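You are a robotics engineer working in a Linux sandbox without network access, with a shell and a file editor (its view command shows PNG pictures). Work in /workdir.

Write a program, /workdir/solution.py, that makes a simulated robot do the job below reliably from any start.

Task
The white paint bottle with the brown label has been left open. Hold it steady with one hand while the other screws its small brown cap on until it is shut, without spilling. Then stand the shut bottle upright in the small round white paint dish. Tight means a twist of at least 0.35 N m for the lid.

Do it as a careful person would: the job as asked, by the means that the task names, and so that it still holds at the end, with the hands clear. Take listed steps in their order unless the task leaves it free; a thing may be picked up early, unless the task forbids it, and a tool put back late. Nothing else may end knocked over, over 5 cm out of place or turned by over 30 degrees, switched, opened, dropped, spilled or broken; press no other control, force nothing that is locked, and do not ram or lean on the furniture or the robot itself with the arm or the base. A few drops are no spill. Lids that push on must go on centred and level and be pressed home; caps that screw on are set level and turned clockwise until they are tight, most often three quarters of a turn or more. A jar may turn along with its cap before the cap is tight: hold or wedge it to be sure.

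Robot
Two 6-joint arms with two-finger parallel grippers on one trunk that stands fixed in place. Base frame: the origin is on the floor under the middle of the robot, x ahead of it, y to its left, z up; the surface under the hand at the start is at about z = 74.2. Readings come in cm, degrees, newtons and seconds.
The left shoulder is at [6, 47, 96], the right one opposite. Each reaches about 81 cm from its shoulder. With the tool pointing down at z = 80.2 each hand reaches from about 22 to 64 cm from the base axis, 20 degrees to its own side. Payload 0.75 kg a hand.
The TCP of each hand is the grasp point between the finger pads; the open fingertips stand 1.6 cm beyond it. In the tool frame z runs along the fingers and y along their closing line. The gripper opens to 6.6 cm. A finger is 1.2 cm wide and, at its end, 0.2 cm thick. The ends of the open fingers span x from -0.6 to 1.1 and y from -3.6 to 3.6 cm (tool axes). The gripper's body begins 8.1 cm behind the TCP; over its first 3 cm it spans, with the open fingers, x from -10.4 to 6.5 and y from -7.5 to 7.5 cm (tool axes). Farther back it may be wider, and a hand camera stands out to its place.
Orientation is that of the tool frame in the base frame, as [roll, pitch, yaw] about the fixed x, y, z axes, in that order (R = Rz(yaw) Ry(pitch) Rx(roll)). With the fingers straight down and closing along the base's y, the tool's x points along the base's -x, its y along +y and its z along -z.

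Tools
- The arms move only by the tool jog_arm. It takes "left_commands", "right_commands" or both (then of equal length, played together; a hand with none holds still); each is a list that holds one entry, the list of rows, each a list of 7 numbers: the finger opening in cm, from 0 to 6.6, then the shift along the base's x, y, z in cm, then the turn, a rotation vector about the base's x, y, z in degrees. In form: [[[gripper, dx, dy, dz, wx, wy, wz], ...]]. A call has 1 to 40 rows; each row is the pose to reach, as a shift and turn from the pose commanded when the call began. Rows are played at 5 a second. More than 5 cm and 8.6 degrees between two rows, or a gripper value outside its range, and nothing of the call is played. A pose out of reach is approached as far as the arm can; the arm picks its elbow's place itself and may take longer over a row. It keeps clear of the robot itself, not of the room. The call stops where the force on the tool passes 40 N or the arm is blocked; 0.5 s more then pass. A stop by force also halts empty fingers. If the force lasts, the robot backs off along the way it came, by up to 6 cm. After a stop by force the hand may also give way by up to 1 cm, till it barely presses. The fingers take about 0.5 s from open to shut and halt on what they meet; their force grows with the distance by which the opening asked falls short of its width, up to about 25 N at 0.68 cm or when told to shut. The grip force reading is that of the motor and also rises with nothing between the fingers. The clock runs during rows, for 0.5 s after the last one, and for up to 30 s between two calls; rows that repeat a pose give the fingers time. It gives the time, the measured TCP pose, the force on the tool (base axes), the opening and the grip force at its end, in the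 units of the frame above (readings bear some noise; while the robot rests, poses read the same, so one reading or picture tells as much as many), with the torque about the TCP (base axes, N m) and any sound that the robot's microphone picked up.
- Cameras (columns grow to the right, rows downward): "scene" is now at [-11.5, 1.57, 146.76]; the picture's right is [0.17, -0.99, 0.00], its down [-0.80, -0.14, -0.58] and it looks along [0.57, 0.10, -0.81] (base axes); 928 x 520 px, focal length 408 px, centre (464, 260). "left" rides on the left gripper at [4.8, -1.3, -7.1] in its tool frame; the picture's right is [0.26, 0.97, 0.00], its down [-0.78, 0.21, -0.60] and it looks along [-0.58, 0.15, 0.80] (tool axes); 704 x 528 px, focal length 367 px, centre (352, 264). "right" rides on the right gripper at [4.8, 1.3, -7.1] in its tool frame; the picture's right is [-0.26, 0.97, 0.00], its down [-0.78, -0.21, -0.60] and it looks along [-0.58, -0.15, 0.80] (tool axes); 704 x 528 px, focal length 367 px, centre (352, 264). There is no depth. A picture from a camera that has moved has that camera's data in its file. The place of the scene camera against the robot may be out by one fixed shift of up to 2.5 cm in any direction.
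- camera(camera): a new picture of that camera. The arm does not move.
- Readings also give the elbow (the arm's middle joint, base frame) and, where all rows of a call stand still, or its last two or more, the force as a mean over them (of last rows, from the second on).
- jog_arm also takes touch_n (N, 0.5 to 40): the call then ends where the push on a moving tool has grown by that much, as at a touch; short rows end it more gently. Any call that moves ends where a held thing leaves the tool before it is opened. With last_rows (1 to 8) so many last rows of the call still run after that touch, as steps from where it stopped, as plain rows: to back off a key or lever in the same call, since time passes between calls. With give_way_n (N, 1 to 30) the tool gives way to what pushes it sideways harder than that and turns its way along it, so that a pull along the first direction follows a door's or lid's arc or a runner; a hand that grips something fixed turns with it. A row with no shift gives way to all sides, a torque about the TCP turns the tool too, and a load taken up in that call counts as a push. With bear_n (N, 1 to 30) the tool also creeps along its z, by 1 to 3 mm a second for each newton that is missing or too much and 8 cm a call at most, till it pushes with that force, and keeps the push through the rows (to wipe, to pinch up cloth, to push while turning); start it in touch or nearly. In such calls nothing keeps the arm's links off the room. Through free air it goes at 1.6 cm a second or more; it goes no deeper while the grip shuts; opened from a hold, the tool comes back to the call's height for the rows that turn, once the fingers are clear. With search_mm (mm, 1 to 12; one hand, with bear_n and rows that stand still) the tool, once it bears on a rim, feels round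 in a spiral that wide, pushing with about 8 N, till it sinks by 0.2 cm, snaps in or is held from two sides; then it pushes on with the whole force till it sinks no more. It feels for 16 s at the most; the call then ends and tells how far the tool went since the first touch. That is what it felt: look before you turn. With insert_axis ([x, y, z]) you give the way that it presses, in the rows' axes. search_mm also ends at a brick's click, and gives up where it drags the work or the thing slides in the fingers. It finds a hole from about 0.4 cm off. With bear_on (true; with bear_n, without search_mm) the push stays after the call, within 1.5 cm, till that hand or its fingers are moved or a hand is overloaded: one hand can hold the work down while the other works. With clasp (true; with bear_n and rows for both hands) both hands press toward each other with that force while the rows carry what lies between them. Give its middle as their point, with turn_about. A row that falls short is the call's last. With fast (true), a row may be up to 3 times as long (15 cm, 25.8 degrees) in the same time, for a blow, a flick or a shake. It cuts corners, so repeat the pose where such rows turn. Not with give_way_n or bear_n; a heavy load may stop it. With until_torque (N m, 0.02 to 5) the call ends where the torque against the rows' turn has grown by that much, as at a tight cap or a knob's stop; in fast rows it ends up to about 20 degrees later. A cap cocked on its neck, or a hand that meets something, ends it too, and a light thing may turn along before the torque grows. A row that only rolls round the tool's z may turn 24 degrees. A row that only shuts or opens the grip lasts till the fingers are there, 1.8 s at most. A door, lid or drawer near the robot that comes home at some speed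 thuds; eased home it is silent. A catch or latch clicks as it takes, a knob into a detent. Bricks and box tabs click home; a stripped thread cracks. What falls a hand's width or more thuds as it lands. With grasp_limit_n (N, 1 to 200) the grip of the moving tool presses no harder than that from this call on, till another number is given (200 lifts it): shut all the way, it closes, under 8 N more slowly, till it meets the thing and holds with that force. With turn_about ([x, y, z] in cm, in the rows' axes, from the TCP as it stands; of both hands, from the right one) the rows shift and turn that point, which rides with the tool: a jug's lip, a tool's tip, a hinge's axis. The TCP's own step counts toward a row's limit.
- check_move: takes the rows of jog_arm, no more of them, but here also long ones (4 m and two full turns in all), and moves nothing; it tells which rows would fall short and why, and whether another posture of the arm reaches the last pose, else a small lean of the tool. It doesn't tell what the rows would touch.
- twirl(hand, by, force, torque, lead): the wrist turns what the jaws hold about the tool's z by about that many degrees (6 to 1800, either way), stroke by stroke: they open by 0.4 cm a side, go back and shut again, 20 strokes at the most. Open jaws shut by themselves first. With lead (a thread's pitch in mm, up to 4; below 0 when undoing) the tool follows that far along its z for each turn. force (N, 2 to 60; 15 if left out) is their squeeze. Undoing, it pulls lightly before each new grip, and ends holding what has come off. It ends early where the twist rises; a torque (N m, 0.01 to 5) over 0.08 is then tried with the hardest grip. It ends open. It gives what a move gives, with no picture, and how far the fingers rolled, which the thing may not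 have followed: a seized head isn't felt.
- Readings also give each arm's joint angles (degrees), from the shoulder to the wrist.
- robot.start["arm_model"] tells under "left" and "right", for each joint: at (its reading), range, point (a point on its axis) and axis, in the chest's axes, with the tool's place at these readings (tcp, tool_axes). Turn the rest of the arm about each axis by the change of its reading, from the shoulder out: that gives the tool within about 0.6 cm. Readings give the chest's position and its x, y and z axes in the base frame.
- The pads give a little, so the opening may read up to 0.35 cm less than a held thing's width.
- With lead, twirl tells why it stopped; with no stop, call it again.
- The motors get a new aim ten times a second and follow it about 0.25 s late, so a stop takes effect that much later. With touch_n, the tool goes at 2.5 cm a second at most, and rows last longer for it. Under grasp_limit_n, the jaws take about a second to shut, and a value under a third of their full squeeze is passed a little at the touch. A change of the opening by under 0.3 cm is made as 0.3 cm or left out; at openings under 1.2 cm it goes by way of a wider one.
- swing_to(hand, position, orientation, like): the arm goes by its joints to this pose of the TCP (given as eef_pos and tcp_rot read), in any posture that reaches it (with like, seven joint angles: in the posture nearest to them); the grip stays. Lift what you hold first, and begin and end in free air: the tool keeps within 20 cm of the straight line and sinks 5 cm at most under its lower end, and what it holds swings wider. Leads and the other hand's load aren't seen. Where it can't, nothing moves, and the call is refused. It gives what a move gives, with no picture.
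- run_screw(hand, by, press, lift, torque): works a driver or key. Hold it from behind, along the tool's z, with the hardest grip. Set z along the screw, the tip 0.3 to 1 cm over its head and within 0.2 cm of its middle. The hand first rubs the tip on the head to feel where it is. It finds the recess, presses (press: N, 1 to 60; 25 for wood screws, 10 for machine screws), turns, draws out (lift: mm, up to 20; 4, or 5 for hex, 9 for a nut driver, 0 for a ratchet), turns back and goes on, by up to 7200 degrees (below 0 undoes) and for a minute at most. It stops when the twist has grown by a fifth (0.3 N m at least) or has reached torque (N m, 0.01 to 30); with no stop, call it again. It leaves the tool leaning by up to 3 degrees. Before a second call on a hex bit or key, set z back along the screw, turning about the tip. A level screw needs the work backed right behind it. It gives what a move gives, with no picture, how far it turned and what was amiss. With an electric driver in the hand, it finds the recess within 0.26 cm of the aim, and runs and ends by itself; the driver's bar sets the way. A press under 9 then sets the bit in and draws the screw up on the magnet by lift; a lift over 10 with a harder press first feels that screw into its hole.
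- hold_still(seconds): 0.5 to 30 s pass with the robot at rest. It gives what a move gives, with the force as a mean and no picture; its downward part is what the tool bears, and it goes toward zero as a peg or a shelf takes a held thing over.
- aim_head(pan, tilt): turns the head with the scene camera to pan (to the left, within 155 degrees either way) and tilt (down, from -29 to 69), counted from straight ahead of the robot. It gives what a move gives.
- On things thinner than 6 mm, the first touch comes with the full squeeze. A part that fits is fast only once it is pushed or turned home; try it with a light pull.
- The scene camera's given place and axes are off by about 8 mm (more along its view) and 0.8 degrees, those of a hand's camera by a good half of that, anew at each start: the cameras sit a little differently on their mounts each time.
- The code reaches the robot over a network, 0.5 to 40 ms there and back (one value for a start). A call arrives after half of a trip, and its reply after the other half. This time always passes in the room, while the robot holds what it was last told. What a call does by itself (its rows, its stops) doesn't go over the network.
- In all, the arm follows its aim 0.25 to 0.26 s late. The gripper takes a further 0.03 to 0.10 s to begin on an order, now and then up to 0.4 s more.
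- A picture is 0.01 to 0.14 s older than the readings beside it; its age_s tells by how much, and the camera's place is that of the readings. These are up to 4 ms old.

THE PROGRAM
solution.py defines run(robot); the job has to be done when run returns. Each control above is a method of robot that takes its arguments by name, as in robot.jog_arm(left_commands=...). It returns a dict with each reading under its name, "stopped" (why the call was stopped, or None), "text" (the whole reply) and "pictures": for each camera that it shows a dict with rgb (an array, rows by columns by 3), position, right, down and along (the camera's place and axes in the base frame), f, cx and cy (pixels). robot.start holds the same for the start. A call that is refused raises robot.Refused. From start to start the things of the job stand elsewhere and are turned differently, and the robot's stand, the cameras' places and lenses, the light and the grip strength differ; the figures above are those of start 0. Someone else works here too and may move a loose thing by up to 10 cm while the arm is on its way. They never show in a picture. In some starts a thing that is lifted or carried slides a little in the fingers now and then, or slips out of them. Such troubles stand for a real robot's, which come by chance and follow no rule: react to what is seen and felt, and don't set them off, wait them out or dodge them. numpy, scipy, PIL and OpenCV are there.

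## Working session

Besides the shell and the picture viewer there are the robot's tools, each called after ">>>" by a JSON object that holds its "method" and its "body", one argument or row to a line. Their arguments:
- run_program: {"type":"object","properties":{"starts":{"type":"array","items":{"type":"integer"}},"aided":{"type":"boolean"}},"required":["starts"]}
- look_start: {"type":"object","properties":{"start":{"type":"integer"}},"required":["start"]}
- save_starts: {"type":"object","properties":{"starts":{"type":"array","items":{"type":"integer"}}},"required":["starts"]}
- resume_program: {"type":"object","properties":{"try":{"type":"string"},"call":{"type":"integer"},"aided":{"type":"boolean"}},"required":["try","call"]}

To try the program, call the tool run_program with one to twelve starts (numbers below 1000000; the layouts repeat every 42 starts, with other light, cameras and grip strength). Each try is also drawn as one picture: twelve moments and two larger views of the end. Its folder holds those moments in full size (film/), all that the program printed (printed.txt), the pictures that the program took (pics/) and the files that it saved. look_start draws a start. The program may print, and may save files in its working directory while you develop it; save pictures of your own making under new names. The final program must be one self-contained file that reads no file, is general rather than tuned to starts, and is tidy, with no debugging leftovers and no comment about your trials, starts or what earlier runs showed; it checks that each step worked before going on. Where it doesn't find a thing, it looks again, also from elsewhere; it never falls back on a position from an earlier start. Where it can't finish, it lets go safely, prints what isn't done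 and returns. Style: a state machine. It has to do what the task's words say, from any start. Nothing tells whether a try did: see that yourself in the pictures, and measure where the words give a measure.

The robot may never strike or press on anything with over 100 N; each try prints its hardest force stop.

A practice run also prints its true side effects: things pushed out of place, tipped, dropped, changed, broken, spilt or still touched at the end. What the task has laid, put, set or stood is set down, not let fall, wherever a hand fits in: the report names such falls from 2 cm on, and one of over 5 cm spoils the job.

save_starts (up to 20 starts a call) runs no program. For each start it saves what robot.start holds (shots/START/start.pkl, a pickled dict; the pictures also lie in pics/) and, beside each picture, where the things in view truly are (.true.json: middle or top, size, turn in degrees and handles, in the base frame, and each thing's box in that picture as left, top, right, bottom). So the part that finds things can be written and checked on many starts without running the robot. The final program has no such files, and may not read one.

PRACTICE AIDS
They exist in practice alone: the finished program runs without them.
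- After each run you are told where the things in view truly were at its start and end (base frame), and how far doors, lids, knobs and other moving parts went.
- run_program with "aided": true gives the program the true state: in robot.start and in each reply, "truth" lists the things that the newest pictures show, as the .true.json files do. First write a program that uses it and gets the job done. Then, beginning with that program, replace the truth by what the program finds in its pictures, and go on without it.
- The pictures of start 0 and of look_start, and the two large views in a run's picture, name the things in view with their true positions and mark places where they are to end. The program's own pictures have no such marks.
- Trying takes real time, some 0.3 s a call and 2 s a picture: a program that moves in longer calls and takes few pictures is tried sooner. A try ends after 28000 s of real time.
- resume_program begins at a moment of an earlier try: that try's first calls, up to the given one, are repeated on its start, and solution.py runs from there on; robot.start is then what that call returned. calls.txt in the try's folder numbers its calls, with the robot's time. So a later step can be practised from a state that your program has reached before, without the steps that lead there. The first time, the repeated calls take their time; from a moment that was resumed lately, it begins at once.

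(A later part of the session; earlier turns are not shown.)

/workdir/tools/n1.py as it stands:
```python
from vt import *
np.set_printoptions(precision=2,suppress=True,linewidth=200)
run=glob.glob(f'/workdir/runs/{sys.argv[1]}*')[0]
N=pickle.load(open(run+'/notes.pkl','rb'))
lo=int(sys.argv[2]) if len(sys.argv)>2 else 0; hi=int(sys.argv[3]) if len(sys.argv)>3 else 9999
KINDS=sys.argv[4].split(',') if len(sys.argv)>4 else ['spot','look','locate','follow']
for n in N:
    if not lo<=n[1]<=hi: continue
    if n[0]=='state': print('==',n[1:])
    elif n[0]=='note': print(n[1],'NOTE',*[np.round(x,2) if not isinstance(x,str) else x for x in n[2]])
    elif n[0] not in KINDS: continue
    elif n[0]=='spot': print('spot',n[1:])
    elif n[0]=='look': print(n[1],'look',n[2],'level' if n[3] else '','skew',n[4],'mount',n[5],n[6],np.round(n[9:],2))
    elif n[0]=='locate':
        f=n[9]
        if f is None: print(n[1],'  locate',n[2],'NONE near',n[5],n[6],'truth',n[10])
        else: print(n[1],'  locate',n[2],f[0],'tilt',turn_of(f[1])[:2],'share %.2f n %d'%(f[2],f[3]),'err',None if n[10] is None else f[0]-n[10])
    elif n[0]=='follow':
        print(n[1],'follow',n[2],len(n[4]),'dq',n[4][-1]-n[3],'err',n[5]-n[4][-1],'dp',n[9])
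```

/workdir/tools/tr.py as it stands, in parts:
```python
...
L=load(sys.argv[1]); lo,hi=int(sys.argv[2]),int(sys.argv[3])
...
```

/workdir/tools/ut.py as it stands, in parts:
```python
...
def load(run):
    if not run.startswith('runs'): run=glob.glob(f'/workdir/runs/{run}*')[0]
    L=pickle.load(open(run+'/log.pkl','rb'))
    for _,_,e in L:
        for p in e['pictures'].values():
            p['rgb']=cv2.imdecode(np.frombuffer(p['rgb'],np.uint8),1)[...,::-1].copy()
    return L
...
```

```bash
cd /workdir && cat src/b_vision.py; cat tools/s1.py tools/tr.py
```

```text
# ---------------------------------------------------------------- pictures

class View:
    """A picture together with the place and axes of its camera."""

    def __init__(self, picture, origin, axes):
        self.origin, self.axes = origin, axes
        self.focal, self.centre = picture['f'], np.array([picture['cx'], picture['cy']]) - .5
        self.gray = cv2.cvtColor(np.ascontiguousarray(picture['rgb']), cv2.COLOR_RGB2GRAY)
        colour = cv2.GaussianBlur(picture['rgb'].astype(np.float32), (0, 0), .8)
        self.tones = np.sqrt(colour)
        self.light = self.tones.mean(axis=2)
        self.redness = np.log((colour[..., 0] + 6) / (colour[..., 1] + 6))
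        self.redness -= np.median(self.redness)
        self.brown = np.clip((self.redness - .06) / .18, 0, 1)
        self.teal = np.clip((-self.redness - .2) / .2, 0, 1)
        self.clear = np.ones(self.gray.shape, np.float32)

    def project(self, points):
        local = (points - self.origin) @ self.axes
        return self.centre + self.focal * local[..., :2] / np.maximum(local[..., 2:], .05)

    def slide_to(self, place, z, mark):
        """Slide a place to height z along the line of sight to a mark that lies this far above it."""
        sight = place + mark * UP - self.origin
        return place + sight * (z - place[2]) / sight[2]

    def blank_out(self, corners):
        """Leave out of account what lies behind the hull of these points."""
        hull = cv2.convexHull(np.clip(self.project(corners), -3000, 3000).astype(np.int32))
        cv2.fillConvexPoly(self.clear, hull, 0)


def sample(image, pixels):
    return map_coordinates(image, [pixels[..., 1], pixels[..., 0]], order=1)


class Outline:
    """Points on the edges of a model: place, direction along and across the edge, and what lies inside."""

    def __init__(self):
        self.points, self.along, self.outward = np.zeros((3, 0, 3))
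        self.kinds = np.zeros(0, str)

    def add(self, points, along, outward, kind):
        self.points = np.vstack([self.points, points])
        self.along = np.vstack([self.along, np.broadcast_to(along, points.shape)])
        self.outward = np.vstack([self.outward, np.broadcast_to(outward, points.shape)])
        self.kinds = np.r_[self.kinds, [kind] * len(points)]

    def arc(self, eye, radius, z, first, last, kind, outward=None, count=16):
        """Part of a circle round the model's axis, in degrees from the side that faces the eye."""
        radial = round_axis(eye, np.linspace(first, last, count))
        self.add(radius * radial + z * UP, np.cross(UP, radial), radial if outward is None else outward, kind)

    def flanks(self, eye, lower, upper, kind, count=6):
        """The two silhouette lines of the cone between two (radius, z) pairs."""
        angle = grazing_angle(eye, lower, upper)
        if angle < 150:
            for radial in round_axis(eye, np.array([-angle, angle])):
                start, end = lower[0] * radial + lower[1] * UP, upper[0] * radial + upper[1] * UP
                self.add(np.linspace(start, end, count), unit(end - start), radial, kind)


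def round_axis(eye, angles):
    angles = np.radians(angles) + np.arctan2(eye[1], eye[0])
    return np.column_stack([np.cos(angles), np.sin(angles), np.zeros(len(angles))])


def grazing_angle(eye, lower, upper):
    slope = (upper[0] - lower[0]) / (upper[1] - lower[1])
    return np.degrees(np.arccos(np.clip((lower[0] + slope * (eye[2] - lower[1])) / np.hypot(eye[0], eye[1]), -1, 1)))


def project_outline(view, outline, origin, axes):
    """The outline's pixels and its outward normals in the picture."""
    pixels, ahead, aside = (view.project(origin + (outline.points + .01 * step) @ axes.T)
                            for step in (0, outline.along, outline.outward))
    normals = unit(ahead - pixels)[:, ::-1] * [1, -1]
    return pixels, normals * np.sign(((aside - pixels) * normals).sum(axis=1, keepdims=True))


def find_edges(view, pixels, normals, kinds, span):
    """For each outline point the nearest fitting edge along its normal, and whether there is one."""
    offsets = np.arange(-span - 2.5, span + 2.6, .5)
    line = pixels[:, None] + offsets[:, None] * normals[:, None]
    tones = np.stack([sample(view.tones[..., k], line) for k in range(3)], axis=-1)
    strength = np.linalg.norm(tones[:, 6:-2] - tones[:, 2:-6], axis=-1)
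    brown, light = sample(view.brown, line), tones.mean(axis=-1)
    browner, lighter = brown[:, :-8] - brown[:, 8:], light[:, :-8] - light[:, 8:]
    kinds = kinds[:, None]
    suits = np.clip(np.select([kinds == 'brown', kinds == 'light'], [3 * browner - .3, lighter], -lighter), 0, 1)
    peak = (strength[:, 1:-1] >= strength[:, :-2]) & (strength[:, 1:-1] > strength[:, 2:])
    score = peak * (np.sqrt(strength) * suits)[:, 1:-1] * np.exp(-.5 * (offsets[5:-5] / span) ** 2)
    rows, best = np.arange(len(pixels)), score.argmax(axis=1)
    before, at, after = (strength[rows, best + k] for k in range(3))
    shift = offsets[5:-5][best] + .25 * (after - before) / np.maximum(2 * at - before - after, 1e-6)
    visible = sample(view.clear, line).min(axis=1) > .5
    return pixels + np.clip(shift, -span, span)[:, None] * normals, visible & (score[rows, best] > .3), visible


Fit = namedtuple('Fit', 'place axes share count')


def fit_outline(view, outline_for, place, axes, place_slack, turn_slack, spans=(10, 6, 3, 2)):
    """Shift and turn a model till its outline lies on the picture's edges.

    The slacks say how far the first guess may be out. The result tells which share of the
    visible outline points, and how many, found their edge."""
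    slack = np.r_[np.broadcast_to(place_slack, 3), np.broadcast_to(turn_slack, 3)]
    change = np.zeros(6)

    def placed(change):
        return place + change[:3] * slack[:3], turn(change[3:] * slack[3:]) @ axes

    for span in spans:
        origin, frame = placed(change)
        outline = outline_for((view.origin - origin) @ frame)
        pixels, normals = project_outline(view, outline, origin, frame)
        edges, found, visible = find_edges(view, pixels, normals, outline.kinds, span)

        def misfit(change):
            origin, frame = placed(change)
            gaps = ((view.project(origin + outline.points @ frame.T) - edges) * normals).sum(axis=1)
            return np.r_[gaps[found], change]
        result = least_squares(misfit, change, loss=edge_loss, f_scale=span / 3, max_nfev=20)
        change = result.x
    count = int((np.abs(result.fun[:-6]) < 1).sum())
    return Fit(*placed(change), count / max(visible.sum(), 1), count)


def edge_loss(squares):
    """Cauchy's loss for edges, and plain squares for the last six terms, which hold on to the first guess."""
    terms = np.array([np.log1p(squares), 1 / (1 + squares), -1 / (1 + squares) ** 2])
    terms[:, -6:] = [squares[-6:], np.ones(6), np.zeros(6)]
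    return terms


def edge_planes(view):
    """For each straight edge in the picture, the normal of its plane through the camera, and a weight."""
    segments = cv2.createLineSegmentDetector().detect(view.gray)[0]
    segments = np.zeros((0, 2, 2)) if segments is None else segments.reshape(-1, 2, 2)
    lengths = np.linalg.norm(segments[:, 0] - segments[:, 1], axis=1)
    keep = (lengths > 22) & (sample(view.clear, segments.mean(axis=1)) > .5)
    rays = np.dstack([(segments[keep] - view.centre) / view.focal, np.ones((keep.sum(), 2))])
    return unit(np.cross(rays[:, 0], rays[:, 1])) @ view.axes.T, np.minimum(lengths[keep], 120) / 60


def room_turn(view, room, guesses, slack):
    """The turn of the camera that makes the picture's straight edges run along the room's three directions."""
    planes, weights = edge_planes(view)

    def misfit(correction):
        turned = planes @ turn(correction).T
        nearest = room.T[np.abs(turned @ room).argmin(axis=1)]
        return np.degrees((turned * nearest).sum(axis=1)), np.cross(turned, nearest)

    def agreement(correction):
        return np.exp(-(misfit(correction)[0] / .7) ** 2) @ weights - .1 * np.sum((correction / slack) ** 2)
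    correction, prior = max(guesses, key=agreement), np.eye(3) * (.25 / slack) ** 2
    for width in (.8, .8, .6, .6, .4, .4):
        errors, slopes = misfit(correction)
        pull = slopes.T * weights ** 2 * np.exp(-.5 * (errors / width) ** 2)
        correction = correction - np.linalg.solve(pull @ slopes + prior, pull @ errors + prior @ correction)
    return correction


def grid(*ranges):
    return np.stack(np.meshgrid(*ranges), axis=-1).reshape(-1, len(ranges))


def best_apart(places, scores, count, distance):
    """Up to `count` of the best places that keep this distance from each other."""
    chosen = []
    while len(places) and len(chosen) < count:
        chosen.append(places[scores.argmax()])
        apart = np.linalg.norm(places - chosen[-1], axis=1) > distance
        places, scores = places[apart], scores[apart]
    return chosen


# ---------------------------------------------------------------- models of the things

BAND = (5.55, 8.06)
RING_RADIUS, RING = 1.68, (15.05, 15.23)
NECK_RADIUS, MOUTH_RADIUS = 1.4, 1.265
DISH_RIM = 2.05


def bottle_outline(eye):
    outline = Outline()
    front = max(grazing_angle(eye, (BOTTLE_RADIUS, 0), (BOTTLE_RADIUS, 1)) - 12, 1)
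    outline.arc(eye, BOTTLE_RADIUS, BAND[0], -front, front, 'brown', -UP)
    outline.arc(eye, BOTTLE_RADIUS, BAND[1], -front, front, 'brown', UP)
    outline.flanks(eye, (BOTTLE_RADIUS, BAND[0] + .3), (BOTTLE_RADIUS, BAND[1] - .3), 'brown')
    outline.flanks(eye, (BOTTLE_RADIUS, 1), (BOTTLE_RADIUS, 4), 'light', 5)
    outline.flanks(eye, (BOTTLE_RADIUS, 9), (BOTTLE_RADIUS, 11.3), 'light', 5)
    if np.linalg.norm(eye - RING[1] * UP) < 30:
        if eye[2] > RING[1]:
            outline.arc(eye, RING_RADIUS, RING[0], -70, 70, 'brown', -UP)
        else:
            outline.arc(eye, RING_RADIUS, RING[1], -70, 70, 'dark', UP)
    return outline


def neck_outline(eye):
    outline = Outline()
    outline.arc(eye, RING_RADIUS, RING[0], -80, 80, 'brown', count=24)
    outline.arc(eye, NECK_RADIUS, RING[1], -70, 70, 'brown', -round_axis(eye, np.linspace(-70, 70, 16)))
    outline.arc(eye, MOUTH_RADIUS, BOTTLE_HEIGHT, -172, 172, 'dark', count=24)
    return outline


def cap_outline(eye, foot=0.):
    outline = Outline()
    side = grazing_angle(eye, (CAP_RADIUS, 0), (CAP_RADIUS, 1))
    outline.arc(eye, CAP_RADIUS, foot, 5 - side, side - 5, 'brown', count=24)
    outline.arc(eye, CAP_RADIUS - .05, CAP_HEIGHT, side + 5, 355 - side, 'brown', count=24)
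    outline.arc(eye, CAP_RADIUS - .05, CAP_HEIGHT, 15 - side, side - 15, 'brown', UP)
    outline.flanks(eye, (CAP_RADIUS, .15), (CAP_RADIUS, CAP_HEIGHT - .2), 'brown', 8)
    return outline


def mounted_cap_outline(eye):
    """From above, the brown of a cap on the bottle runs on into the brown ring under it."""
    return cap_outline(eye, -.4)


def dish_outline(eye):
    outline = Outline()
    outline.arc(eye, DISH_RADIUS, DISH_RIM, -178, 178, 'light', count=90)
    return outline


def finger_lines(gap, side):
    """The tip's far corner and near corner, and the edges that run back from them, in the tool frame."""
    return (np.array([0., side * gap / 2, 1.15]), np.array([-.359, side * .098, -1]),
            np.array([.96, side * (gap / 2 + .22), 1.15]), np.array([.203, side * .425, -1]))


def finger_outline(gap):
    outline, back = Outline(), np.linspace(.25, 3.2, 16)[:, None]
    for side in (-1, 1):
        far, far_edge, near, near_edge = finger_lines(gap, side)
        outline.add(far + back * far_edge, far_edge, [-1, 0, 0], 'dark')
        outline.add(near + .8 * back * near_edge, near_edge, [1, 0, 0], 'dark')
        outline.add(far + np.linspace(.2, .8, 5)[:, None] * [1, 0, 0], [1, 0, 0], [0, -side, 0], 'dark')
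    return outline


def finger_hull(gap, side):
    far, far_edge, near, near_edge = finger_lines(gap, side)
    inward = np.array([0, -.05 * side, .05])
    return np.array([far + inward, near + inward + [.1, -.2 * side, 0], far + 6 * far_edge + inward,
                     near + 5 * near_edge + [.15, 0, 0], [2.8, side * gap / 2, -4.5], [2.8, side * (gap / 2 + 2.5), -4.5]])


def ring_of(radius, heights, first, last, count=7):
    """Points round a model's axis, whose x points to the eye."""
    flat = radius * round_axis([1, 0], np.linspace(first, last, count))
    return np.vstack([flat + z * UP for z in heights])


Model = namedtuple('Model', 'name radius height mark outline pattern')    # mark: the height of its plainest feature

NECK = Model('neck', BOTTLE_RADIUS, BOTTLE_HEIGHT, RING[1], neck_outline, [
    ('brown', 1, ring_of(1.56, (15.15,), -80, 80, 13)),
    ('brown', -.5, ring_of(1.38, (15.8,), -60, 60)), ('brown', -.5, ring_of(2.1, (14.3,), -70, 70))])
BOTTLE = Model('bottle', BOTTLE_RADIUS, BOTTLE_HEIGHT, np.mean(BAND), bottle_outline, [
    ('brown', 1, ring_of(3.15, (6.1, 6.8, 7.5), -66, 66)), ('brown', -1, ring_of(3.15, (4.7, 8.9), -66, 66)),
    ('brown', -.5, ring_of(3.9, (6.5, 7.5), -90, 90, 2)), ('brown', .3, ring_of(1.6, (15.1,), -75, 75, 11)),
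    ('light', .1, ring_of(2.4, (3, 10.5, 12), -90, 90, 3)), ('light', -.1, ring_of(4, (3, 10.5, 12), -90, 90, 2))])
CAP = Model('cap', CAP_RADIUS, CAP_HEIGHT, CAP_HEIGHT / 2, cap_outline, [
    ('brown', .6, ring_of(1.55, (.45, .8, 1.15), -70, 70)), ('brown', .4, ring_of(1.15, (1.5,), 0, 324, 10)),
    ('brown', -.6, ring_of(2.3, (-.1,), -90, 90, 9)), ('brown', -.6, ring_of(2.3, (1.7,), 90, 270, 9))])
MOUNTED_CAP = CAP._replace(outline=mounted_cap_outline)
DISH = Model('dish', DISH_RADIUS, DISH_HEIGHT, DISH_RIM, dish_outline, [
    ('teal', .5, ring_of(1, (.6,), 0, 300, 6)),
    ('light', .15, ring_of(4.55, (DISH_RIM,), 0, 345, 24)), ('light', -.15, ring_of(5.5, (DISH_RIM,), 0, 345, 24))])


def hull_of(model, place, margin=0.):
    return place + ring_of(model.radius + margin, (0, model.height + margin), 0, 330, 12)


def likely_places(view, model, near, spread, rise):
    """The places round `near` where the picture's colours suit the model best."""
    step = np.clip(spread / 30, .15, .5)
    flat, heights = np.arange(-spread, spread + .01, step), np.arange(-rise, rise + .01, .4)
    places = near + grid(flat, flat, heights)
    facing = unit((view.origin - places) * [1, 1, 0])
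    frames = np.stack([facing, np.cross(UP, facing), np.broadcast_to(UP, facing.shape)], axis=1)
    score = np.zeros(len(places))
    for colour, weight, points in model.pattern:
        pixels = view.project(places[:, None] + points @ frames)
        seen = sample(view.clear, pixels)
        values = sample(getattr(view, colour), pixels) * seen
        if colour == 'light':
            values += (1 - seen) * np.median(view.light)
        score += weight * values.mean(axis=1)
    return best_apart(places[score > .2], score[score > .2], 3, 1.2)


def locate(view, model, near, spread, rise=.8, tilt=.01):
    """Fit the model to the picture within `spread` of a place and `rise` of its height; None if it is not there."""
    fits = []
    for place in likely_places(view, model, near, spread, rise) + [near]:
        distance = np.linalg.norm(place + model.height / 2 * UP - view.origin)
        fits.append(fit_outline(view, model.outline, place, np.eye(3), max(1, distance / 25), (tilt, tilt, .01),
                                spans=np.maximum(np.array([.6, .3, 0, 0]) * view.focal / distance, (3, 3, 3, 2))))
    least_share = .55 if model is DISH else .4
    return max((fit for fit in fits if fit.share > least_share and fit.count >= 20), key=lambda fit: fit.count, default=None)

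# compact summary of runs
import pickle,glob,sys,numpy as np
np.set_printoptions(precision=2,suppress=True,linewidth=250)
for run in [r for a in sys.argv[1:] for r in sorted(glob.glob(f'/workdir/runs/{a}*'))]:
    N=pickle.load(open(run+'/notes.pkl','rb'))
    print('#',run.split('/')[-1],' '.join(f'{n[2][:7]}@{n[1]}' for n in N if n[0]=='state' and n[2]!='work_spot'))
    off=[n[2] for n in N if n[0]=='note' and n[2][0]=='offset']
    print('  seat',' '.join('%.0f/%.1f/%.0f'%(100*np.hypot(*o[2][:2]),o[2][2]-16.8,np.hypot(*o[4])) for o in off))
    print('  twist',' '.join('%d:%.2f'%(n[2][1],n[2][2]) for n in N if n[0]=='note' and n[2][0]=='twist' and (n[2][2]>.15 or n[2][1]==140)))
    print('  weak',' '.join(f'{n[2]}@{n[1]}:'+('NONE' if n[9] is None else '%.2f/%d'%n[9][2:]) for n in N if n[0]=='locate' and (n[9] is None and n[5][2]!=90 or n[9] is not None and n[9][2]<.55)))
    print('  merit',{n[2]:round(float(n[9]),2) for n in N if n[0]=='look'},'spots',[(n[2][:2].round(1).tolist(),float(n[4])) for n in N if n[0]=='spot'])
from vt import *
np.set_printoptions(precision=1,suppress=True,linewidth=200)
L=load(sys.argv[1]); lo,hi=int(sys.argv[2]),int(sys.argv[3])
for i in range(lo,min(hi+1,len(L))):
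    n,kw,e=L[i]; t={x['name']:x for x in e.get('truth') or []}
    s=' '.join(f"{k}{np.array(t[m]['centre'])}" for k,m in NAMES.items() if m in t)
    if 'clock' not in e: print(i,'cam',kw['camera'],s); continue
    side=[k[0] for k in kw if k.endswith('commands')] or ['']
    a='left' if side[0]=='l' else 'right'
    print(i,n[:3],*side,'t%.0f'%e['clock'],np.array(e[a+'_eef_pos']),e[a+'_finger_gap'],'F',np.array(e[a+'_force']),s,(e.get('stopped') or '')[:50])
```

```bash
cd /workdir/tools && python s1.py 032_start62 032_start67 032_start21 032_start56; cat ../runs/032_start62/printed.txt | head -20; python tr.py 032_start62 0 60
```

```text
# 032_start62 survey@0 bring_b@9 let_go@28 survey@36 bring_b@45 let_go@67 survey@75 bring_b@84 let_go@102 survey@110 bring_b@119 let_go@141
  seat 
  twist 
  weak 
  merit {'left': 0.95} spots [([35.5, -7.5], 1.0), ([35.5, -7.5], 1.0), ([35.5, -7.5], 1.0), ([35.5, -7.5], 1.0)]
# 032_start67 survey@0 bring_b@9 let_go@18 survey@24 bring_b@33 let_go@42 survey@48 bring_b@57 let_go@66 survey@72 bring_b@81 let_go@90
  seat 
  twist 
  weak 
  merit {'left': 0.86} spots [([33.5, -8.5], 1.0), ([33.5, -8.5], 1.0), ([33.5, -8.5], 1.0), ([33.5, -8.5], 1.0)]
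# 032_start21 survey@0 bring_b@9 let_go@50 survey@50 let_go@66 survey@70 let_go@86 survey@86 let_go@102
  seat 
  twist 
  weak bottle@54:NONE bottle@56:NONE bottle@59:NONE bottle@62:NONE bottle@65:NONE bottle@74:NONE bottle@76:NONE bottle@79:NONE bottle@82:NONE bottle@85:NONE bottle@90:NONE bottle@92:NONE bottle@95:NONE bottle@98:NONE bottle@101:NONE
  merit {'left': 0.92, 'right': 0.91} spots [([32.0, -15.0], 3.3)]
# 032_start56 survey@0 bring_b@9 fetch_c@34 set_cap@44 hold_bo@101 screw_c@111 stand_i@144 finish@173
  seat 185/2.5/0 10/1.1/0 7/0.5/1 4/0.4/1 13/0.1/1 21/0.6/0 4/0.4/1 8/-0.4/1 14/-0.8/1
  twist 140:0.09 120:0.52 126:0.71
  weak 
  merit {'left': 0.96, 'right': 0.92} spots [([39.0, -5.5], 1.0)]
bring_bottle: the left arm was stopped: stopped in row 4 (left hand): the force on the tool passed its limit at 40 N (the readings are from after the stop); the commanded pose is now the measured one
bring_bottle: the left arm was stopped: stopped in row 4 (left hand): the force on the tool passed its limit at 40 N (the readings are from after the stop); the commanded pose is now the measured one
bring_bottle: the left arm was stopped: stopped in row 20 (left hand): the force on the tool passed its limit at 40 N (the readings are from after the stop); the commanded pose is now the measured one
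bring_bottle: the left arm was stopped: stopped in row 11 (left hand): the force on the tool passed its limit at 40 N (the readings are from after the stop); the commanded pose is now the measured one
Not done: the cap is not screwed tight.
Not done: the bottle does not stand in the dish.
0 sta  t0 [ 42.4 -37.4 106.2] 6.59 F [-0.6 -0.9  0.4] b[ 34.2 -20.7  82.6] c[54.4  9.2 75. ] d[ 24.4 -11.8  75.4] 
1 swi  t1 [ 28.2 -30.4 105.7] 6.59 F [9.1 6.8 6.5] b[ 34.2 -20.7  82.6] c[54.4  9.2 75. ] d[ 24.4 -11.8  75.4] 
2 swi  t4 [ 28.1 -30.4 105.6] 6.59 F [9.4 5.5 5.5] b[ 34.2 -20.7  82.6] d[ 24.4 -11.8  75.4] 
3 aim  t5 [ 28.1 -30.4 105.6] 6.59 F [8.3 5.3 5.5] b[ 34.2 -20.7  82.6] d[ 24.4 -11.8  75.4] 
4 cam scene b[ 34.2 -20.7  82.6] d[ 24.4 -11.8  75.4]
5 jog l t9 [ 27.2  -0.7 100.3] 6.59 F [-3.6  5.8 -3. ] b[ 34.2 -20.7  82.6] c[54.4  9.2 75. ] d[ 24.4 -11.8  75.4] 
6 jog l t11 [ 27.3  -0.6 100.2] 6.59 F [-3.3  5.9 -5. ] b[ 34.2 -20.7  82.6] c[54.4  9.2 75. ] d[ 24.4 -11.8  75.4] 
7 cam left b[ 34.2 -20.7  82.6] c[54.4  9.2 75. ] d[ 24.4 -11.8  75.4]
8 jog l t16 [ 27.8  30.6 106.8] 6.59 F [-2.   0.7 -1.2] b[ 34.2 -20.7  82.6] d[ 24.4 -11.8  75.4] 
9 cam scene b[ 34.2 -20.7  82.6] d[ 24.4 -11.8  75.4]
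10 jog l t22 [27.  -2.4 99.8] 6.59 F [-1.5  5.8 -4.3] b[ 34.2 -20.7  82.6] c[54.4  9.2 75. ] d[ 24.4 -11.8  75.4] 
11 jog l t23 [26.9 -2.4 99.9] 6.59 F [-1.5  2.5 -2.1] b[ 34.2 -20.7  82.6] c[54.4  9.2 75. ] d[ 24.4 -11.8  75.4] 
12 cam left b[ 34.2 -20.7  82.6] c[54.4  9.2 75. ] d[ 24.4 -11.8  75.4]
13 jog l t28 [30.2 -9.5 88.2] 6.59 F [ 0.4  0.6 -1.3] b[ 34.2 -20.7  82.6] c[54.4  9.2 75. ] d[ 24.4 -11.8  75.4] 
14 cam left b[ 34.2 -20.7  82.6] c[54.4  9.2 75. ] d[ 24.4 -11.8  75.4]
15 jog l t33 [ 32.7 -16.6  85. ] 6.59 F [-1.7 -0.2  0.7] b[ 34.2 -20.7  82.6] c[54.4  9.2 75. ] d[ 24.4 -11.8  75.4] 
16 cam left b[ 34.2 -20.7  82.6] c[54.4  9.2 75. ] d[ 24.4 -11.8  75.4]
17 jog l t38 [ 34.7 -21.1  83.5] 6.59 F [-4.  12.1  4.3] b[ 34.2 -20.7  82.6] c[54.4  9.2 75. ] d[ 24.4 -11.8  75.4] 
18 jog l t41 [ 34.7 -21.1  83.5] 5.58 F [-2.8  9.6  2.8] b[ 34.2 -20.6  82.6] c[54.4  9.2 75. ] d[ 24.4 -11.8  75.4] 
19 cam left b[ 34.2 -20.6  82.6] c[54.4  9.2 75. ] d[ 24.4 -11.8  75.4]
20 jog l t46 [ 34.7 -20.9  83.7] 5.58 F [ 1.6 -4.5 -3.8] b[ 34.2 -20.4  82.8] c[54.4  9.2 75. ] d[ 24.4 -11.8  75.4] 
21 jog l t47 [ 34.6 -20.9  83.5] 5.58 F [ 2.4 -5.  -4.2] b[ 34.1 -20.4  82.6] c[54.4  9.2 75. ] d[ 24.4 -11.8  75.4] 
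22 jog l t49 [ 34.6 -21.   83.5] 5.58 F [ 1.3 -2.4 -3.7] b[ 34.2 -20.4  82.6] c[54.4  9.2 75. ] d[ 24.4 -11.8  75.4] 
23 jog l t51 [ 34.7 -20.8  83.5] 5.58 F [ 2.3 -2.6 -6.5] b[ 34.2 -20.3  82.6] c[54.4  9.2 75. ] d[ 24.4 -11.8  75.4] 
24 jog l t53 [ 34.5 -21.1  83.8] 5.58 F [  3.6 -10.1  -7. ] b[ 34.  -20.6  82.9] c[54.4  9.2 75. ] d[ 24.4 -11.8  75.4] 
25 jog l t55 [ 34.6 -21.   83.9] 5.58 F [ 10.1 -22.1 -10.9] b[ 34.1 -20.5  83. ] c[54.4  9.2 75. ] d[ 24.4 -11.8  75.4] 
26 jog l t57 [ 34.6 -21.1  84.4] 5.58 F [ 1.  -3.7 -7.4] b[ 34.2 -20.6  83.5] c[54.4  9.2 75. ] d[ 24.4 -11.8  75.4] 
27 cam left b[ 34.2 -20.6  83.5] c[54.4  9.2 75. ] d[ 24.4 -11.8  75.4]
28 jog l t58 [ 34.8 -20.3  84. ] 5.58 F [-9.7 23.1  6.1] b[ 34.3 -19.7  83. ] c[54.4  9.2 75. ] d[ 24.4 -11.8  75.4] stopped in row 4 (left hand): the force on the too
29 jog l t60 [ 34.7 -21.   85.2] 5.58 F [ 2.1 -4.3 -5.1] b[ 34.2 -20.5  84.3] c[54.4  9.2 75. ] d[ 24.4 -11.8  75.4] 
30 jog l t62 [ 34.7 -21.   85.2] 6.59 F [ 2.2 -5.  -0.5] b[ 34.4 -20.7  82.6] c[54.4  9.2 75. ] d[ 24.4 -11.8  75.4] 
31 jog l t67 [ 32.9 -17.9  89.5] 6.59 F [  4.9 -12.4  -3.8] b[ 34.4 -20.7  82.6] c[54.4  9.2 75. ] d[ 24.4 -11.8  75.4] 
32 jog l t68 [ 32.9 -17.9  89.5] 6.59 F [ 3.8 -9.5 -3.4] b[ 34.4 -20.7  82.6] c[54.4  9.2 75. ] d[ 24.4 -11.8  75.4] 
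33 jog l t71 [ 32.9 -18.4 101.1] 6.59 F [-2.7  5.  -3.9] b[ 34.4 -20.7  82.6] c[54.4  9.2 75. ] d[ 24.4 -11.8  75.4] 
34 jog l t79 [ 27.7  30.2 108.4] 6.59 F [10.4 -6.8  4.1] b[ 34.4 -20.7  82.6] d[ 24.4 -11.8  75.4] 
35 jog l t80 [ 27.7  30.2 108.4] 6.59 F [ 0.3 -1.9  2.3] b[ 34.4 -20.7  82.6] d[ 24.4 -11.8  75.4] 
36 swi  t81 [ 28.  -30.6 105.7] 6.59 F [-1.   0.4  1.4] b[ 34.4 -20.7  82.6] d[ 24.4 -11.8  75.4] 
37 swi  t82 [ 28.  -30.6 105.7] 6.59 F [-0.6  1.7 -3.1] b[ 34.4 -20.7  82.6] d[ 24.4 -11.8  75.4] 
38 swi  t82 [ 28.  -30.6 105.7] 6.59 F [-0.7  0.5 -2.9] b[ 34.4 -20.7  82.6] d[ 24.4 -11.8  75.4] 
39 aim  t83 [ 28.  -30.6 105.7] 6.59 F [-0.3  0.3 -2.4] b[ 34.4 -20.7  82.6] d[ 24.4 -11.8  75.4] 
40 cam scene b[ 34.4 -20.7  82.6] d[ 24.4 -11.8  75.4]
41 jog l t88 [27.3 -1.9 99.8] 6.59 F [-3.   7.1 -3.8] b[ 34.4 -20.7  82.6] c[54.4  9.2 75. ] d[ 24.4 -11.8  75.4] 
42 jog l t89 [27.4 -2.1 99.9] 6.59 F [ 0.1  1.4 -0.4] b[ 34.4 -20.7  82.6] c[54.4  9.2 75. ] d[ 24.4 -11.8  75.4] 
43 cam left b[ 34.4 -20.7  82.6] c[54.4  9.2 75. ] d[ 24.4 -11.8  75.4]
44 jog l t94 [ 27.8  31.  106.2] 6.59 F [-5.1  4.  -9.5] b[ 34.4 -20.7  82.6] d[ 24.4 -11.8  75.4] 
45 cam scene b[ 34.4 -20.7  82.6] d[ 24.4 -11.8  75.4]
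46 jog l t99 [26.7 -1.1 99.8] 6.59 F [-0.5 -1.7  2.4] b[ 34.4 -20.7  82.6] c[54.4  9.2 75. ] d[ 24.4 -11.8  75.4] 
47 jog l t101 [26.6 -1.1 99.8] 6.59 F [0.2 0.1 1.5] b[ 34.4 -20.7  82.6] c[54.4  9.2 75. ] d[ 24.4 -11.8  75.4] 
48 cam left b[ 34.4 -20.7  82.6] c[54.4  9.2 75. ] d[ 24.4 -11.8  75.4]
49 jog l t105 [30.  -9.6 88.2] 6.59 F [ 2.6 -4.   1.4] b[ 34.4 -20.7  82.6] c[54.4  9.2 75. ] d[ 24.4 -11.8  75.4] 
50 cam left b[ 34.4 -20.7  82.6] c[54.4  9.2 75. ] d[ 24.4 -11.8  75.4]
51 jog l t109 [ 33.1 -16.3  85. ] 6.59 F [ 1.3 -0.1  1.6] b[ 34.4 -20.7  82.6] c[54.4  9.2 75. ] d[ 24.4 -11.8  75.4] 
52 cam left b[ 34.4 -20.7  82.6] c[54.4  9.2 75. ] d[ 24.4 -11.8  75.4]
53 jog l t113 [ 34.7 -21.1  83.4] 6.59 F [-4.3 10.5  4.6] b[ 34.4 -20.7  82.6] c[54.4  9.2 75. ] d[ 24.4 -11.8  75.4] 
54 jog l t117 [ 34.8 -21.1  83.5] 5.58 F [-3.5  4.9  2.5] b[ 34.3 -20.6  82.6] c[54.4  9.2 75. ] d[ 24.4 -11.8  75.4] 
55 cam left b[ 34.3 -20.6  82.6] c[54.4  9.2 75. ] d[ 24.4 -11.8  75.4]
56 jog l t121 [ 34.8 -21.   83.6] 5.58 F [ 3.  -4.6 -1.6] b[ 34.3 -20.5  82.7] c[54.4  9.2 75. ] d[ 24.4 -11.8  75.4] 
57 jog l t123 [ 34.8 -20.9  83.4] 5.58 F [-4.2 11.1 -1.7] b[ 34.3 -20.4  82.6] c[54.4  9.2 75. ] d[ 24.4 -11.8  75.4] 
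58 jog l t125 [ 34.9 -20.8  83.4] 5.58 F [ 11.  -24.3 -10.3] b[ 34.4 -20.2  82.6] c[54.4  9.2 75. ] d[ 24.4 -11.8  75.4] 
59 jog l t127 [ 34.7 -20.9  83.6] 5.58 F [  5.8 -16.7  -8.9] b[ 34.2 -20.4  82.7] c[54.4  9.2 75. ] d[ 24.4 -11.8  75.4] 
60 jog l t129 [ 34.7 -21.   83.7] 5.58 F [  5.2 -15.2  -7.3] b[ 34.2 -20.5  82.8] c[54.4  9.2 75. ] d[ 24.4 -11.8  75.4] 
```

```bash
cd /workdir/tools && cat vt.py | head -40; cat > q1.py <<'E'
from vt import *
np.set_printoptions(precision=1,suppress=True,linewidth=200)
run=sys.argv[1]; L=load(run); lo,hi=int(sys.argv[2]),int(sys.argv[3]); a=sys.argv[4] if len(sys.argv)>4 else 'left'
N=pickle.load(open(f'/workdir/runs/{run}/notes.pkl','rb'))
F={n[1]:n for n in N if n[0]=='follow'}
for i in range(lo,hi+1):
    n,kw,e=L[i]
    if 'clock' not in e: continue
    f=F.get(i)
    print(i,n[:3],np.array(e[a+'_joint angles']),'tcp',np.array(e[a+'_eef_pos']),e[a+'_finger_gap'],'F',np.array(e[a+'_force']), '' if f is None else f'goal {f[4][-1]} err {f[5]-f[4][-1]} n{len(f[4])}', 'OOR' if 'out of reach' in e['text'] else '')
E
python q1.py 032_start62 13 30; python q1.py 032_start67 12 20; python tr.py 032_start67 12 20
```

```text
import sys,types,time; sys.path.insert(0,'/workdir/tools')
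from ut import load,pics,mont,pickle,glob
import warnings; warnings.filterwarnings('ignore')
exec(''.join(open(f).read() for f in sorted(glob.glob('/workdir/src/[a-z]_*.py'))))
ROOM=turn([0,0,45])
def rawview(p): 
    v=View(p,np.array(p['position'],float),squared_up([p['right'],p['down'],p['along']])); v.rgb=p['rgb']; return v
def canvas(view,s=2): return cv2.resize((255*(view.rgb[...,::-1]/255.)**.7).astype(np.uint8),None,fx=s,fy=s,interpolation=cv2.INTER_CUBIC)
def residuals(view,outline_for,fit,span=3):
    o=outline_for((view.origin-fit.place)@fit.axes)
    px,a,b=(view.project(fit.place+(o.points+.01*st)@fit.axes.T) for st in (0,o.along,o.outward))
    n=unit(a-px)[:,::-1]*[1,-1]; n*=np.sign(((b-px)*n).sum(1,keepdims=True))
    e,f,vis=find_edges(view,px,n,o.kinds,span); return o,px,n,e,f,vis
def draw(im,view,outline_for,fit,s=2):
    o,px,n,e,f,vis=residuals(view,outline_for,fit)
    for p,q,ok,v in zip(px,e,f,vis):
        good=ok and np.linalg.norm(p-q)<1
        cv2.circle(im,tuple(np.clip(((p+.5)*s-.5)*16,-1e6,1e6).astype(int).tolist()),24,(0,255,0) if good else (0,0,255) if v else (255,0,0),-1,cv2.LINE_AA,4)
    return px
def cropto(im,px,s=2,size=480,pad=25):
    px=px[(px>0).all(1)&(px<[im.shape[1]/s,im.shape[0]/s]).all(1)]
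    if not len(px): return cv2.resize(im,(size,size))
    c=(px.min(0)+px.max(0))/2*s; w=int((np.ptp(px,axis=0).max()/2+pad)*s)
    return cv2.resize(cv2.getRectSubPix(im,(2*w,2*w),tuple(c.tolist())),(size,size),interpolation=cv2.INTER_AREA)
NAMES={'b':'sepia wash bottle','c':'lid','d':'paint dish'}
HALF={'b':8.4,'c':.8,'d':1.15}
def truth_at(L,i):
    t={}
    for n,kw,e in L[:i+1]:
        for x in e.get('truth') or []: t[x['name']]=x
    return {k:np.array(t[n]['centre'])-[0,0,HALF[k]] for k,n in NAMES.items() if n in t},t
13 jog [66.7 32.9  0.  95.1 -1.5 -3.8  1.6] tcp [30.2 -9.5 88.2] 6.59 F [ 0.4  0.6 -1.3] goal [67.  32.8 95.   0.  -3.7  0.3] err [-0.2  0.1  0.  -1.5 -0.1  1.3] n14 
15 jog [ 67.2  54.2   0.   80.5  -0.2 -37.2   0.6] tcp [ 32.7 -16.6  85. ] 6.59 F [-1.7 -0.2  0.7] goal [ 67.1  54.   80.8   0.  -37.6   0.4] err [ 0.1  0.2 -0.3 -0.2  0.4  0.2] n14 
17 jog [ 67.2  64.5   0.   61.    0.7 -28.1   0. ] tcp [ 34.7 -21.1  83.5] 6.59 F [-4.  12.1  4.3] goal [ 67.2  64.6  60.7   0.1 -28.1   0.7] err [ 0.  -0.1  0.3  0.7 -0.  -0.7] n12 
18 jog [ 67.3  64.5   0.   60.9   0.7 -28.    0.1] tcp [ 34.7 -21.1  83.5] 5.58 F [-2.8  9.6  2.8]  
20 jog [ 67.3  65.7   0.   61.2   1.2 -33.1  -0.3] tcp [ 34.7 -20.9  83.7] 5.58 F [ 1.6 -4.5 -3.8] goal [ 67.3  65.2  60.9   0.7 -33.3   0.1] err [ 0.   0.5  0.2  0.5  0.2 -0.4] n18 
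21 jog [ 67.2  63.9   0.   61.8   0.  -27.5   0.6] tcp [ 34.6 -20.9  83.5] 5.58 F [ 2.4 -5.  -4.2] goal [ 67.2  63.2  61.6   0.1 -27.4   0.6] err [-0.   0.7  0.2 -0.  -0.1  0. ] n3 
22 jog [ 67.1  63.9   0.   61.6   0.1 -27.    0.4] tcp [ 34.6 -21.   83.5] 5.58 F [ 1.3 -2.4 -3.7] goal [ 67.2  63.2  61.6   0.1 -27.4   0.6] err [-0.   0.7 -0.   0.   0.4 -0.2] n4 
23 jog [ 67.2  63.8   0.   61.9   0.7 -27.5   0.1] tcp [ 34.7 -20.8  83.5] 5.58 F [ 2.3 -2.6 -6.5] goal [ 67.2  63.2  61.6   0.1 -27.4   0.6] err [-0.   0.7  0.3  0.7 -0.1 -0.5] n3 
24 jog [ 67.3  63.8   0.   61.5  -0.4 -27.1   0.9] tcp [ 34.5 -21.1  83.8] 5.58 F [  3.6 -10.1  -7. ] goal [ 67.2  63.2  61.6   0.1 -27.4   0.6] err [ 0.1  0.6 -0.2 -0.4  0.3  0.3] n4 
25 jog [ 67.3  63.7   0.   61.5   0.6 -27.2   0. ] tcp [ 34.6 -21.   83.9] 5.58 F [ 10.1 -22.1 -10.9] goal [ 67.2  63.2  61.6   0.1 -27.4   0.6] err [ 0.1  0.5 -0.1  0.5  0.2 -0.6] n3 
26 jog [ 67.3  63.6   0.   61.6   0.8 -28.5  -0.1] tcp [ 34.6 -21.1  84.4] 5.58 F [ 1.  -3.7 -7.4] goal [ 67.2  63.5  61.5   0.6 -28.5   0. ] err [ 0.   0.   0.1  0.2  0.  -0.1] n5 
28 jog [ 66.8  62.5   0.   64.4  -0.5 -29.3   1.2] tcp [ 34.8 -20.3  84. ] 5.58 F [-9.7 23.1  6.1]  
29 jog [ 67.1  62.7   0.   62.5  -0.3 -29.5   0.6] tcp [ 34.7 -21.   85.2] 5.58 F [ 2.1 -4.3 -5.1] goal [ 66.8  63.7  63.8   0.1 -30.    0.6] err [ 0.2 -0.9 -1.3 -0.3  0.5  0. ] n3 
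30 jog [ 67.1  62.7   0.   62.5  -0.1 -29.5   0.5] tcp [ 34.7 -21.   85.2] 6.59 F [ 2.2 -5.  -0.5]  
13 jog [63.6 33.9  0.  95.1  0.8 -7.2 -2.6] tcp [33.6 -8.5 88.2] 6.6 F [-1.7  2.  -2.3] goal [63.5 33.8 95.1 -0.2 -7.3 -1.5] err [ 0.1  0.1  0.   1.   0.1 -1.1] n14 
15 jog [ 63.3  56.4   0.   76.7  -0.4 -38.3  -1.5] tcp [ 37.5 -15.6  85.5] 6.6 F [-1.1  2.5  0. ] goal [ 63.3  56.4  76.5  -0.1 -38.4  -1.7] err [-0.   0.   0.2 -0.3  0.1  0.2] n14 
17 jog [ 63.1  66.7   0.   55.6   0.3 -27.4  -2.5] tcp [ 40.  -20.1  84.8] 6.6 F [-1.2  4.8  3.4] goal [ 63.2  66.5  55.8  -0.2 -27.7  -2. ] err [-0.1  0.2 -0.3  0.5  0.3 -0.5] n11 
18 jog [ 63.2  66.7   0.   55.5  -0.7 -27.6  -1.5] tcp [ 39.8 -20.2  84.8] 5.12 F [-3.3  6.9  3. ]  
19 jog [ 63.2  67.    0.   54.9  -0.3 -27.5  -1.9] tcp [ 39.9 -20.2  84.8] 5.12 F [-5.8 12.4  3.5] goal [ 63.2  67.2  55.1  -0.2 -27.6  -2.1] err [-0.  -0.2 -0.2 -0.1  0.   0.2] n2 
20 jog [ 63.2  67.    0.   54.9  -0.3 -27.5  -1.9] tcp [ 39.9 -20.3  84.8] 6.14 F [-6.2 11.9  6.7]  
12 cam left b[ 38.8 -17.9  82.6] c[50.9  5.7 75. ] d[ 25.4 -24.5  75.4]
13 jog l t27 [33.6 -8.5 88.2] 6.6 F [-1.7  2.  -2.3] b[ 38.8 -17.9  82.6] c[50.9  5.7 75. ] d[ 25.4 -24.5  75.4] 
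14 cam left b[ 38.8 -17.9  82.6] c[50.9  5.7 75. ] d[ 25.4 -24.5  75.4]
15 jog l t32 [ 37.5 -15.6  85.5] 6.6 F [-1.1  2.5  0. ] b[ 38.8 -17.9  82.6] c[50.9  5.7 75. ] d[ 25.4 -24.5  75.4] 
16 cam left b[ 38.8 -17.9  82.6] c[50.9  5.7 75. ] d[ 25.4 -24.5  75.4]
17 jog l t36 [ 40.  -20.1  84.8] 6.6 F [-1.2  4.8  3.4] b[ 38.8 -17.9  82.6] c[50.9  5.7 75. ] d[ 25.4 -24.5  75.4] 
18 jog l t40 [ 39.8 -20.2  84.8] 5.12 F [-3.3  6.9  3. ] b[ 38.9 -17.8  82.6] c[50.9  5.7 75. ] d[ 25.4 -24.5  75.4] 
19 jog l t41 [ 39.9 -20.2  84.8] 5.12 F [-5.8 12.4  3.5] b[ 39.  -17.9  82.6] c[50.9  5.7 75. ] d[ 25.4 -24.5  75.4] 
20 jog l t43 [ 39.9 -20.3  84.8] 6.14 F [-6.2 11.9  6.7] b[ 39.  -17.9  82.6] c[50.9  5.7 75. ] d[ 25.4 -24.5  75.4] 
```

```bash
cd /workdir/tools && python n1.py 032_start67 0 36 locate,look | cut -c1-260; cat l1.py | head -30; python l1.py 032_start67:14:bottle 032_start67:16:bottle 032_start62:16:bottle 032_start62:14:bottle
```

```text
== (0, 'survey', 0.0)
4   locate bottle [ 37.64 -17.98  76.19] tilt [-0. -0.] share 0.64 n 41 err [-1.16 -0.08  1.99]
7 look left level skew [-0.01  0.81 -1.23 -0.09  1.59  1.94 -0.15  0.22 -0.08] mount [ 0.17 -0.13  0.25] [ 0.1   0.11 -0.59] [0.85]
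7   locate bottle [ 39.25 -19.42  73.44] tilt [-0. -0.] share 0.70 n 45 err [ 0.45 -1.52 -0.76]
9   locate bottle [ 37.63 -17.84  76.27] tilt [-0. -0.] share 0.67 n 43 err [-1.17  0.06  2.07]
9   locate cap NONE near [ 39.3 -19.3  90. ] 2 truth [50.9  5.7 74.2]
9   locate dish [ 23.81 -25.02  77.18] tilt [-0.  0.] share 0.92 n 83 err [-1.59 -0.52  2.93]
9   locate cap [51.51  4.94 74.31] tilt [0. 0.] share 0.80 n 64 err [ 0.61 -0.76  0.11]
== (9, 'bring_bottle', 15.6)
== (9, 'work_spot', 15.6)
12 look left level skew [-0.03  0.84 -1.28 -0.03  1.65  1.77 -0.08  0.29  0.05] mount [ 0.17 -0.13  0.25] [ 0.1   0.11 -0.59] [0.85]
12   locate bottle [ 39.16 -19.44  73.35] tilt [-0. -0.] share 0.72 n 46 err [ 0.36 -1.54 -0.85]
14 look left level skew [-0.04  0.86 -1.31  0.03  1.69  1.72  0.06  0.31 -0.06] mount [ 0.17 -0.13  0.25] [ 0.1   0.11 -0.59] [0.85]
14   locate bottle [ 39.71 -19.97  73.71] tilt [-0. -0.] share 0.73 n 58 err [ 0.91 -2.07 -0.49]
16 look left level skew [ 0.08  0.86 -1.31 -0.18  1.69  2.02  0.28  0.26 -0.25] mount [ 0.17 -0.13  0.26] [ 0.05  0.14 -0.57] [0.86]
16   locate bottle [ 39.49 -19.72  74.51] tilt [-0.  0.] share 0.64 n 41 err [ 0.69 -1.82  0.31]
== (18, 'let_go', 39.5)
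== (24, 'survey', 60.7)
28   locate bottle [ 37.69 -18.36  76.18] tilt [-0. -0.] share 0.70 n 45 err [-1.11 -0.86  1.98]
31 look left level skew [ 0.07  0.87 -1.32 -0.17  1.7   1.99 -0.08  0.28 -0.06] mount [ 0.17 -0.13  0.26] [ 0.05  0.14 -0.57] [0.86]
31   locate bottle [ 39.18 -19.11  73.29] tilt [-0. -0.] share 0.69 n 44 err [ 0.38 -1.61 -0.91]
33   locate bottle [ 37.74 -18.39  76.2 ] tilt [-0. -0.] share 0.70 n 45 err [-1.06 -0.89  2.  ]
33   locate cap NONE near [ 39.18 -19.11  90.  ] 2 truth [50.9  5.7 74.2]
33   locate dish [ 23.69 -25.21  77.19] tilt [-0.  0.] share 0.92 n 83 err [-1.71 -0.71  2.94]
33   locate cap [51.36  4.73 74.32] tilt [0. 0.] share 0.80 n 64 err [ 0.46 -0.97  0.12]
== (33, 'bring_bottle', 74.3)
== (33, 'work_spot', 74.3)
36 look left level skew [ 0.05  0.86 -1.32 -0.15  1.7   1.97 -0.07  0.23 -0.08] mount [ 0.17 -0.13  0.26] [ 0.05  0.14 -0.57] [0.86]
36   locate bottle [ 39.21 -19.14  73.33] tilt [-0. -0.] share 0.67 n 43 err [ 0.41 -1.64 -0.87]
# redo logged locates: l1.py run:index:model ...
from vt import *
np.set_printoptions(precision=2,suppress=True,linewidth=200)
CACHE={}
def get(run):
    if run not in CACHE: CACHE[run]=load(run),pickle.load(open(glob.glob(f'/workdir/runs/{run}')[0]+'/notes.pkl','rb'))
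    return CACHE[run]
def logged(run,idx,name):
    L,N=get(run)
    n=[n for n in N if n[0]=='locate' and n[1]==idx and n[2]==name][0]
    p=list(L[idx][2]['pictures'].values())[0]
    v=View(p,n[3],n[4]); v.rgb=p['rgb']; v.clear=np.unpackbits(n[11]).reshape(v.gray.shape).astype(np.float32)
    return v,n
MODELS={m.name:m for m in globals().values() if isinstance(m,Model)}
if __name__=='__main__':
    ims=[]
    for a in sys.argv[1:]:
        run,idx,name,*alt=a.split(':'); v,n=logged(run,int(idx),name); m=MODELS[alt[0] if alt else name]
        fit=locate(v,m,n[5],n[6],*n[7],**n[8])
        print(a,None if fit is None else (fit.place,fit.share,fit.count),'near',n[5],'cands',likely_places(v,m,n[5],n[6],.8))
        if fit is None: fit=fit_outline(v,m.outline,n[5],np.eye(3),1,.01); print('   direct',fit.place,fit.share,fit.count)
        im=canvas(v,1); im[v.clear<.5]=im[v.clear<.5]*.6+[0,0,60]; draw(im,v,m.outline,fit,1); ims.append(im)
    mont(ims,3 if len(ims)!=4 else 2,'/workdir/view/a.png',.9,labels=sys.argv[1:])
032_start67:14:bottle (array([ 39.71, -19.97,  73.71]), np.float64(0.759493670886076), 60) near [ 39.16 -19.44  73.35] cands [array([ 39.96, -20.64,  73.75]), array([ 41.16, -22.24,  72.55]), array([ 39.56, -19.44,  74.15])]
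032_start67:16:bottle (array([ 39.49, -19.72,  74.51]), np.float64(0.640625), 41) near [ 39.71 -19.97  73.71] cands [array([ 39.91, -20.07,  74.11]), array([ 40.81, -20.82,  74.51]), array([ 39.31, -19.02,  74.11])]
032_start62:16:bottle (array([ 34.4 , -20.31,  74.43]), np.float64(0.7457627118644068), 44) near [ 34.35 -20.36  74.41] cands [array([ 36.8 , -20.91,  74.41]), array([ 34.7 , -18.81,  74.41]), array([ 32.9 , -18.66,  74.41])]
032_start62:14:bottle (array([ 34.35, -20.35,  74.41]), np.float64(0.8333333333333334), 65) near [ 34.51 -20.46  74.21] cands [array([ 34.51, -20.86,  74.21]), array([ 35.31, -21.66,  73.81]), array([ 34.11, -19.66,  74.61])]
```

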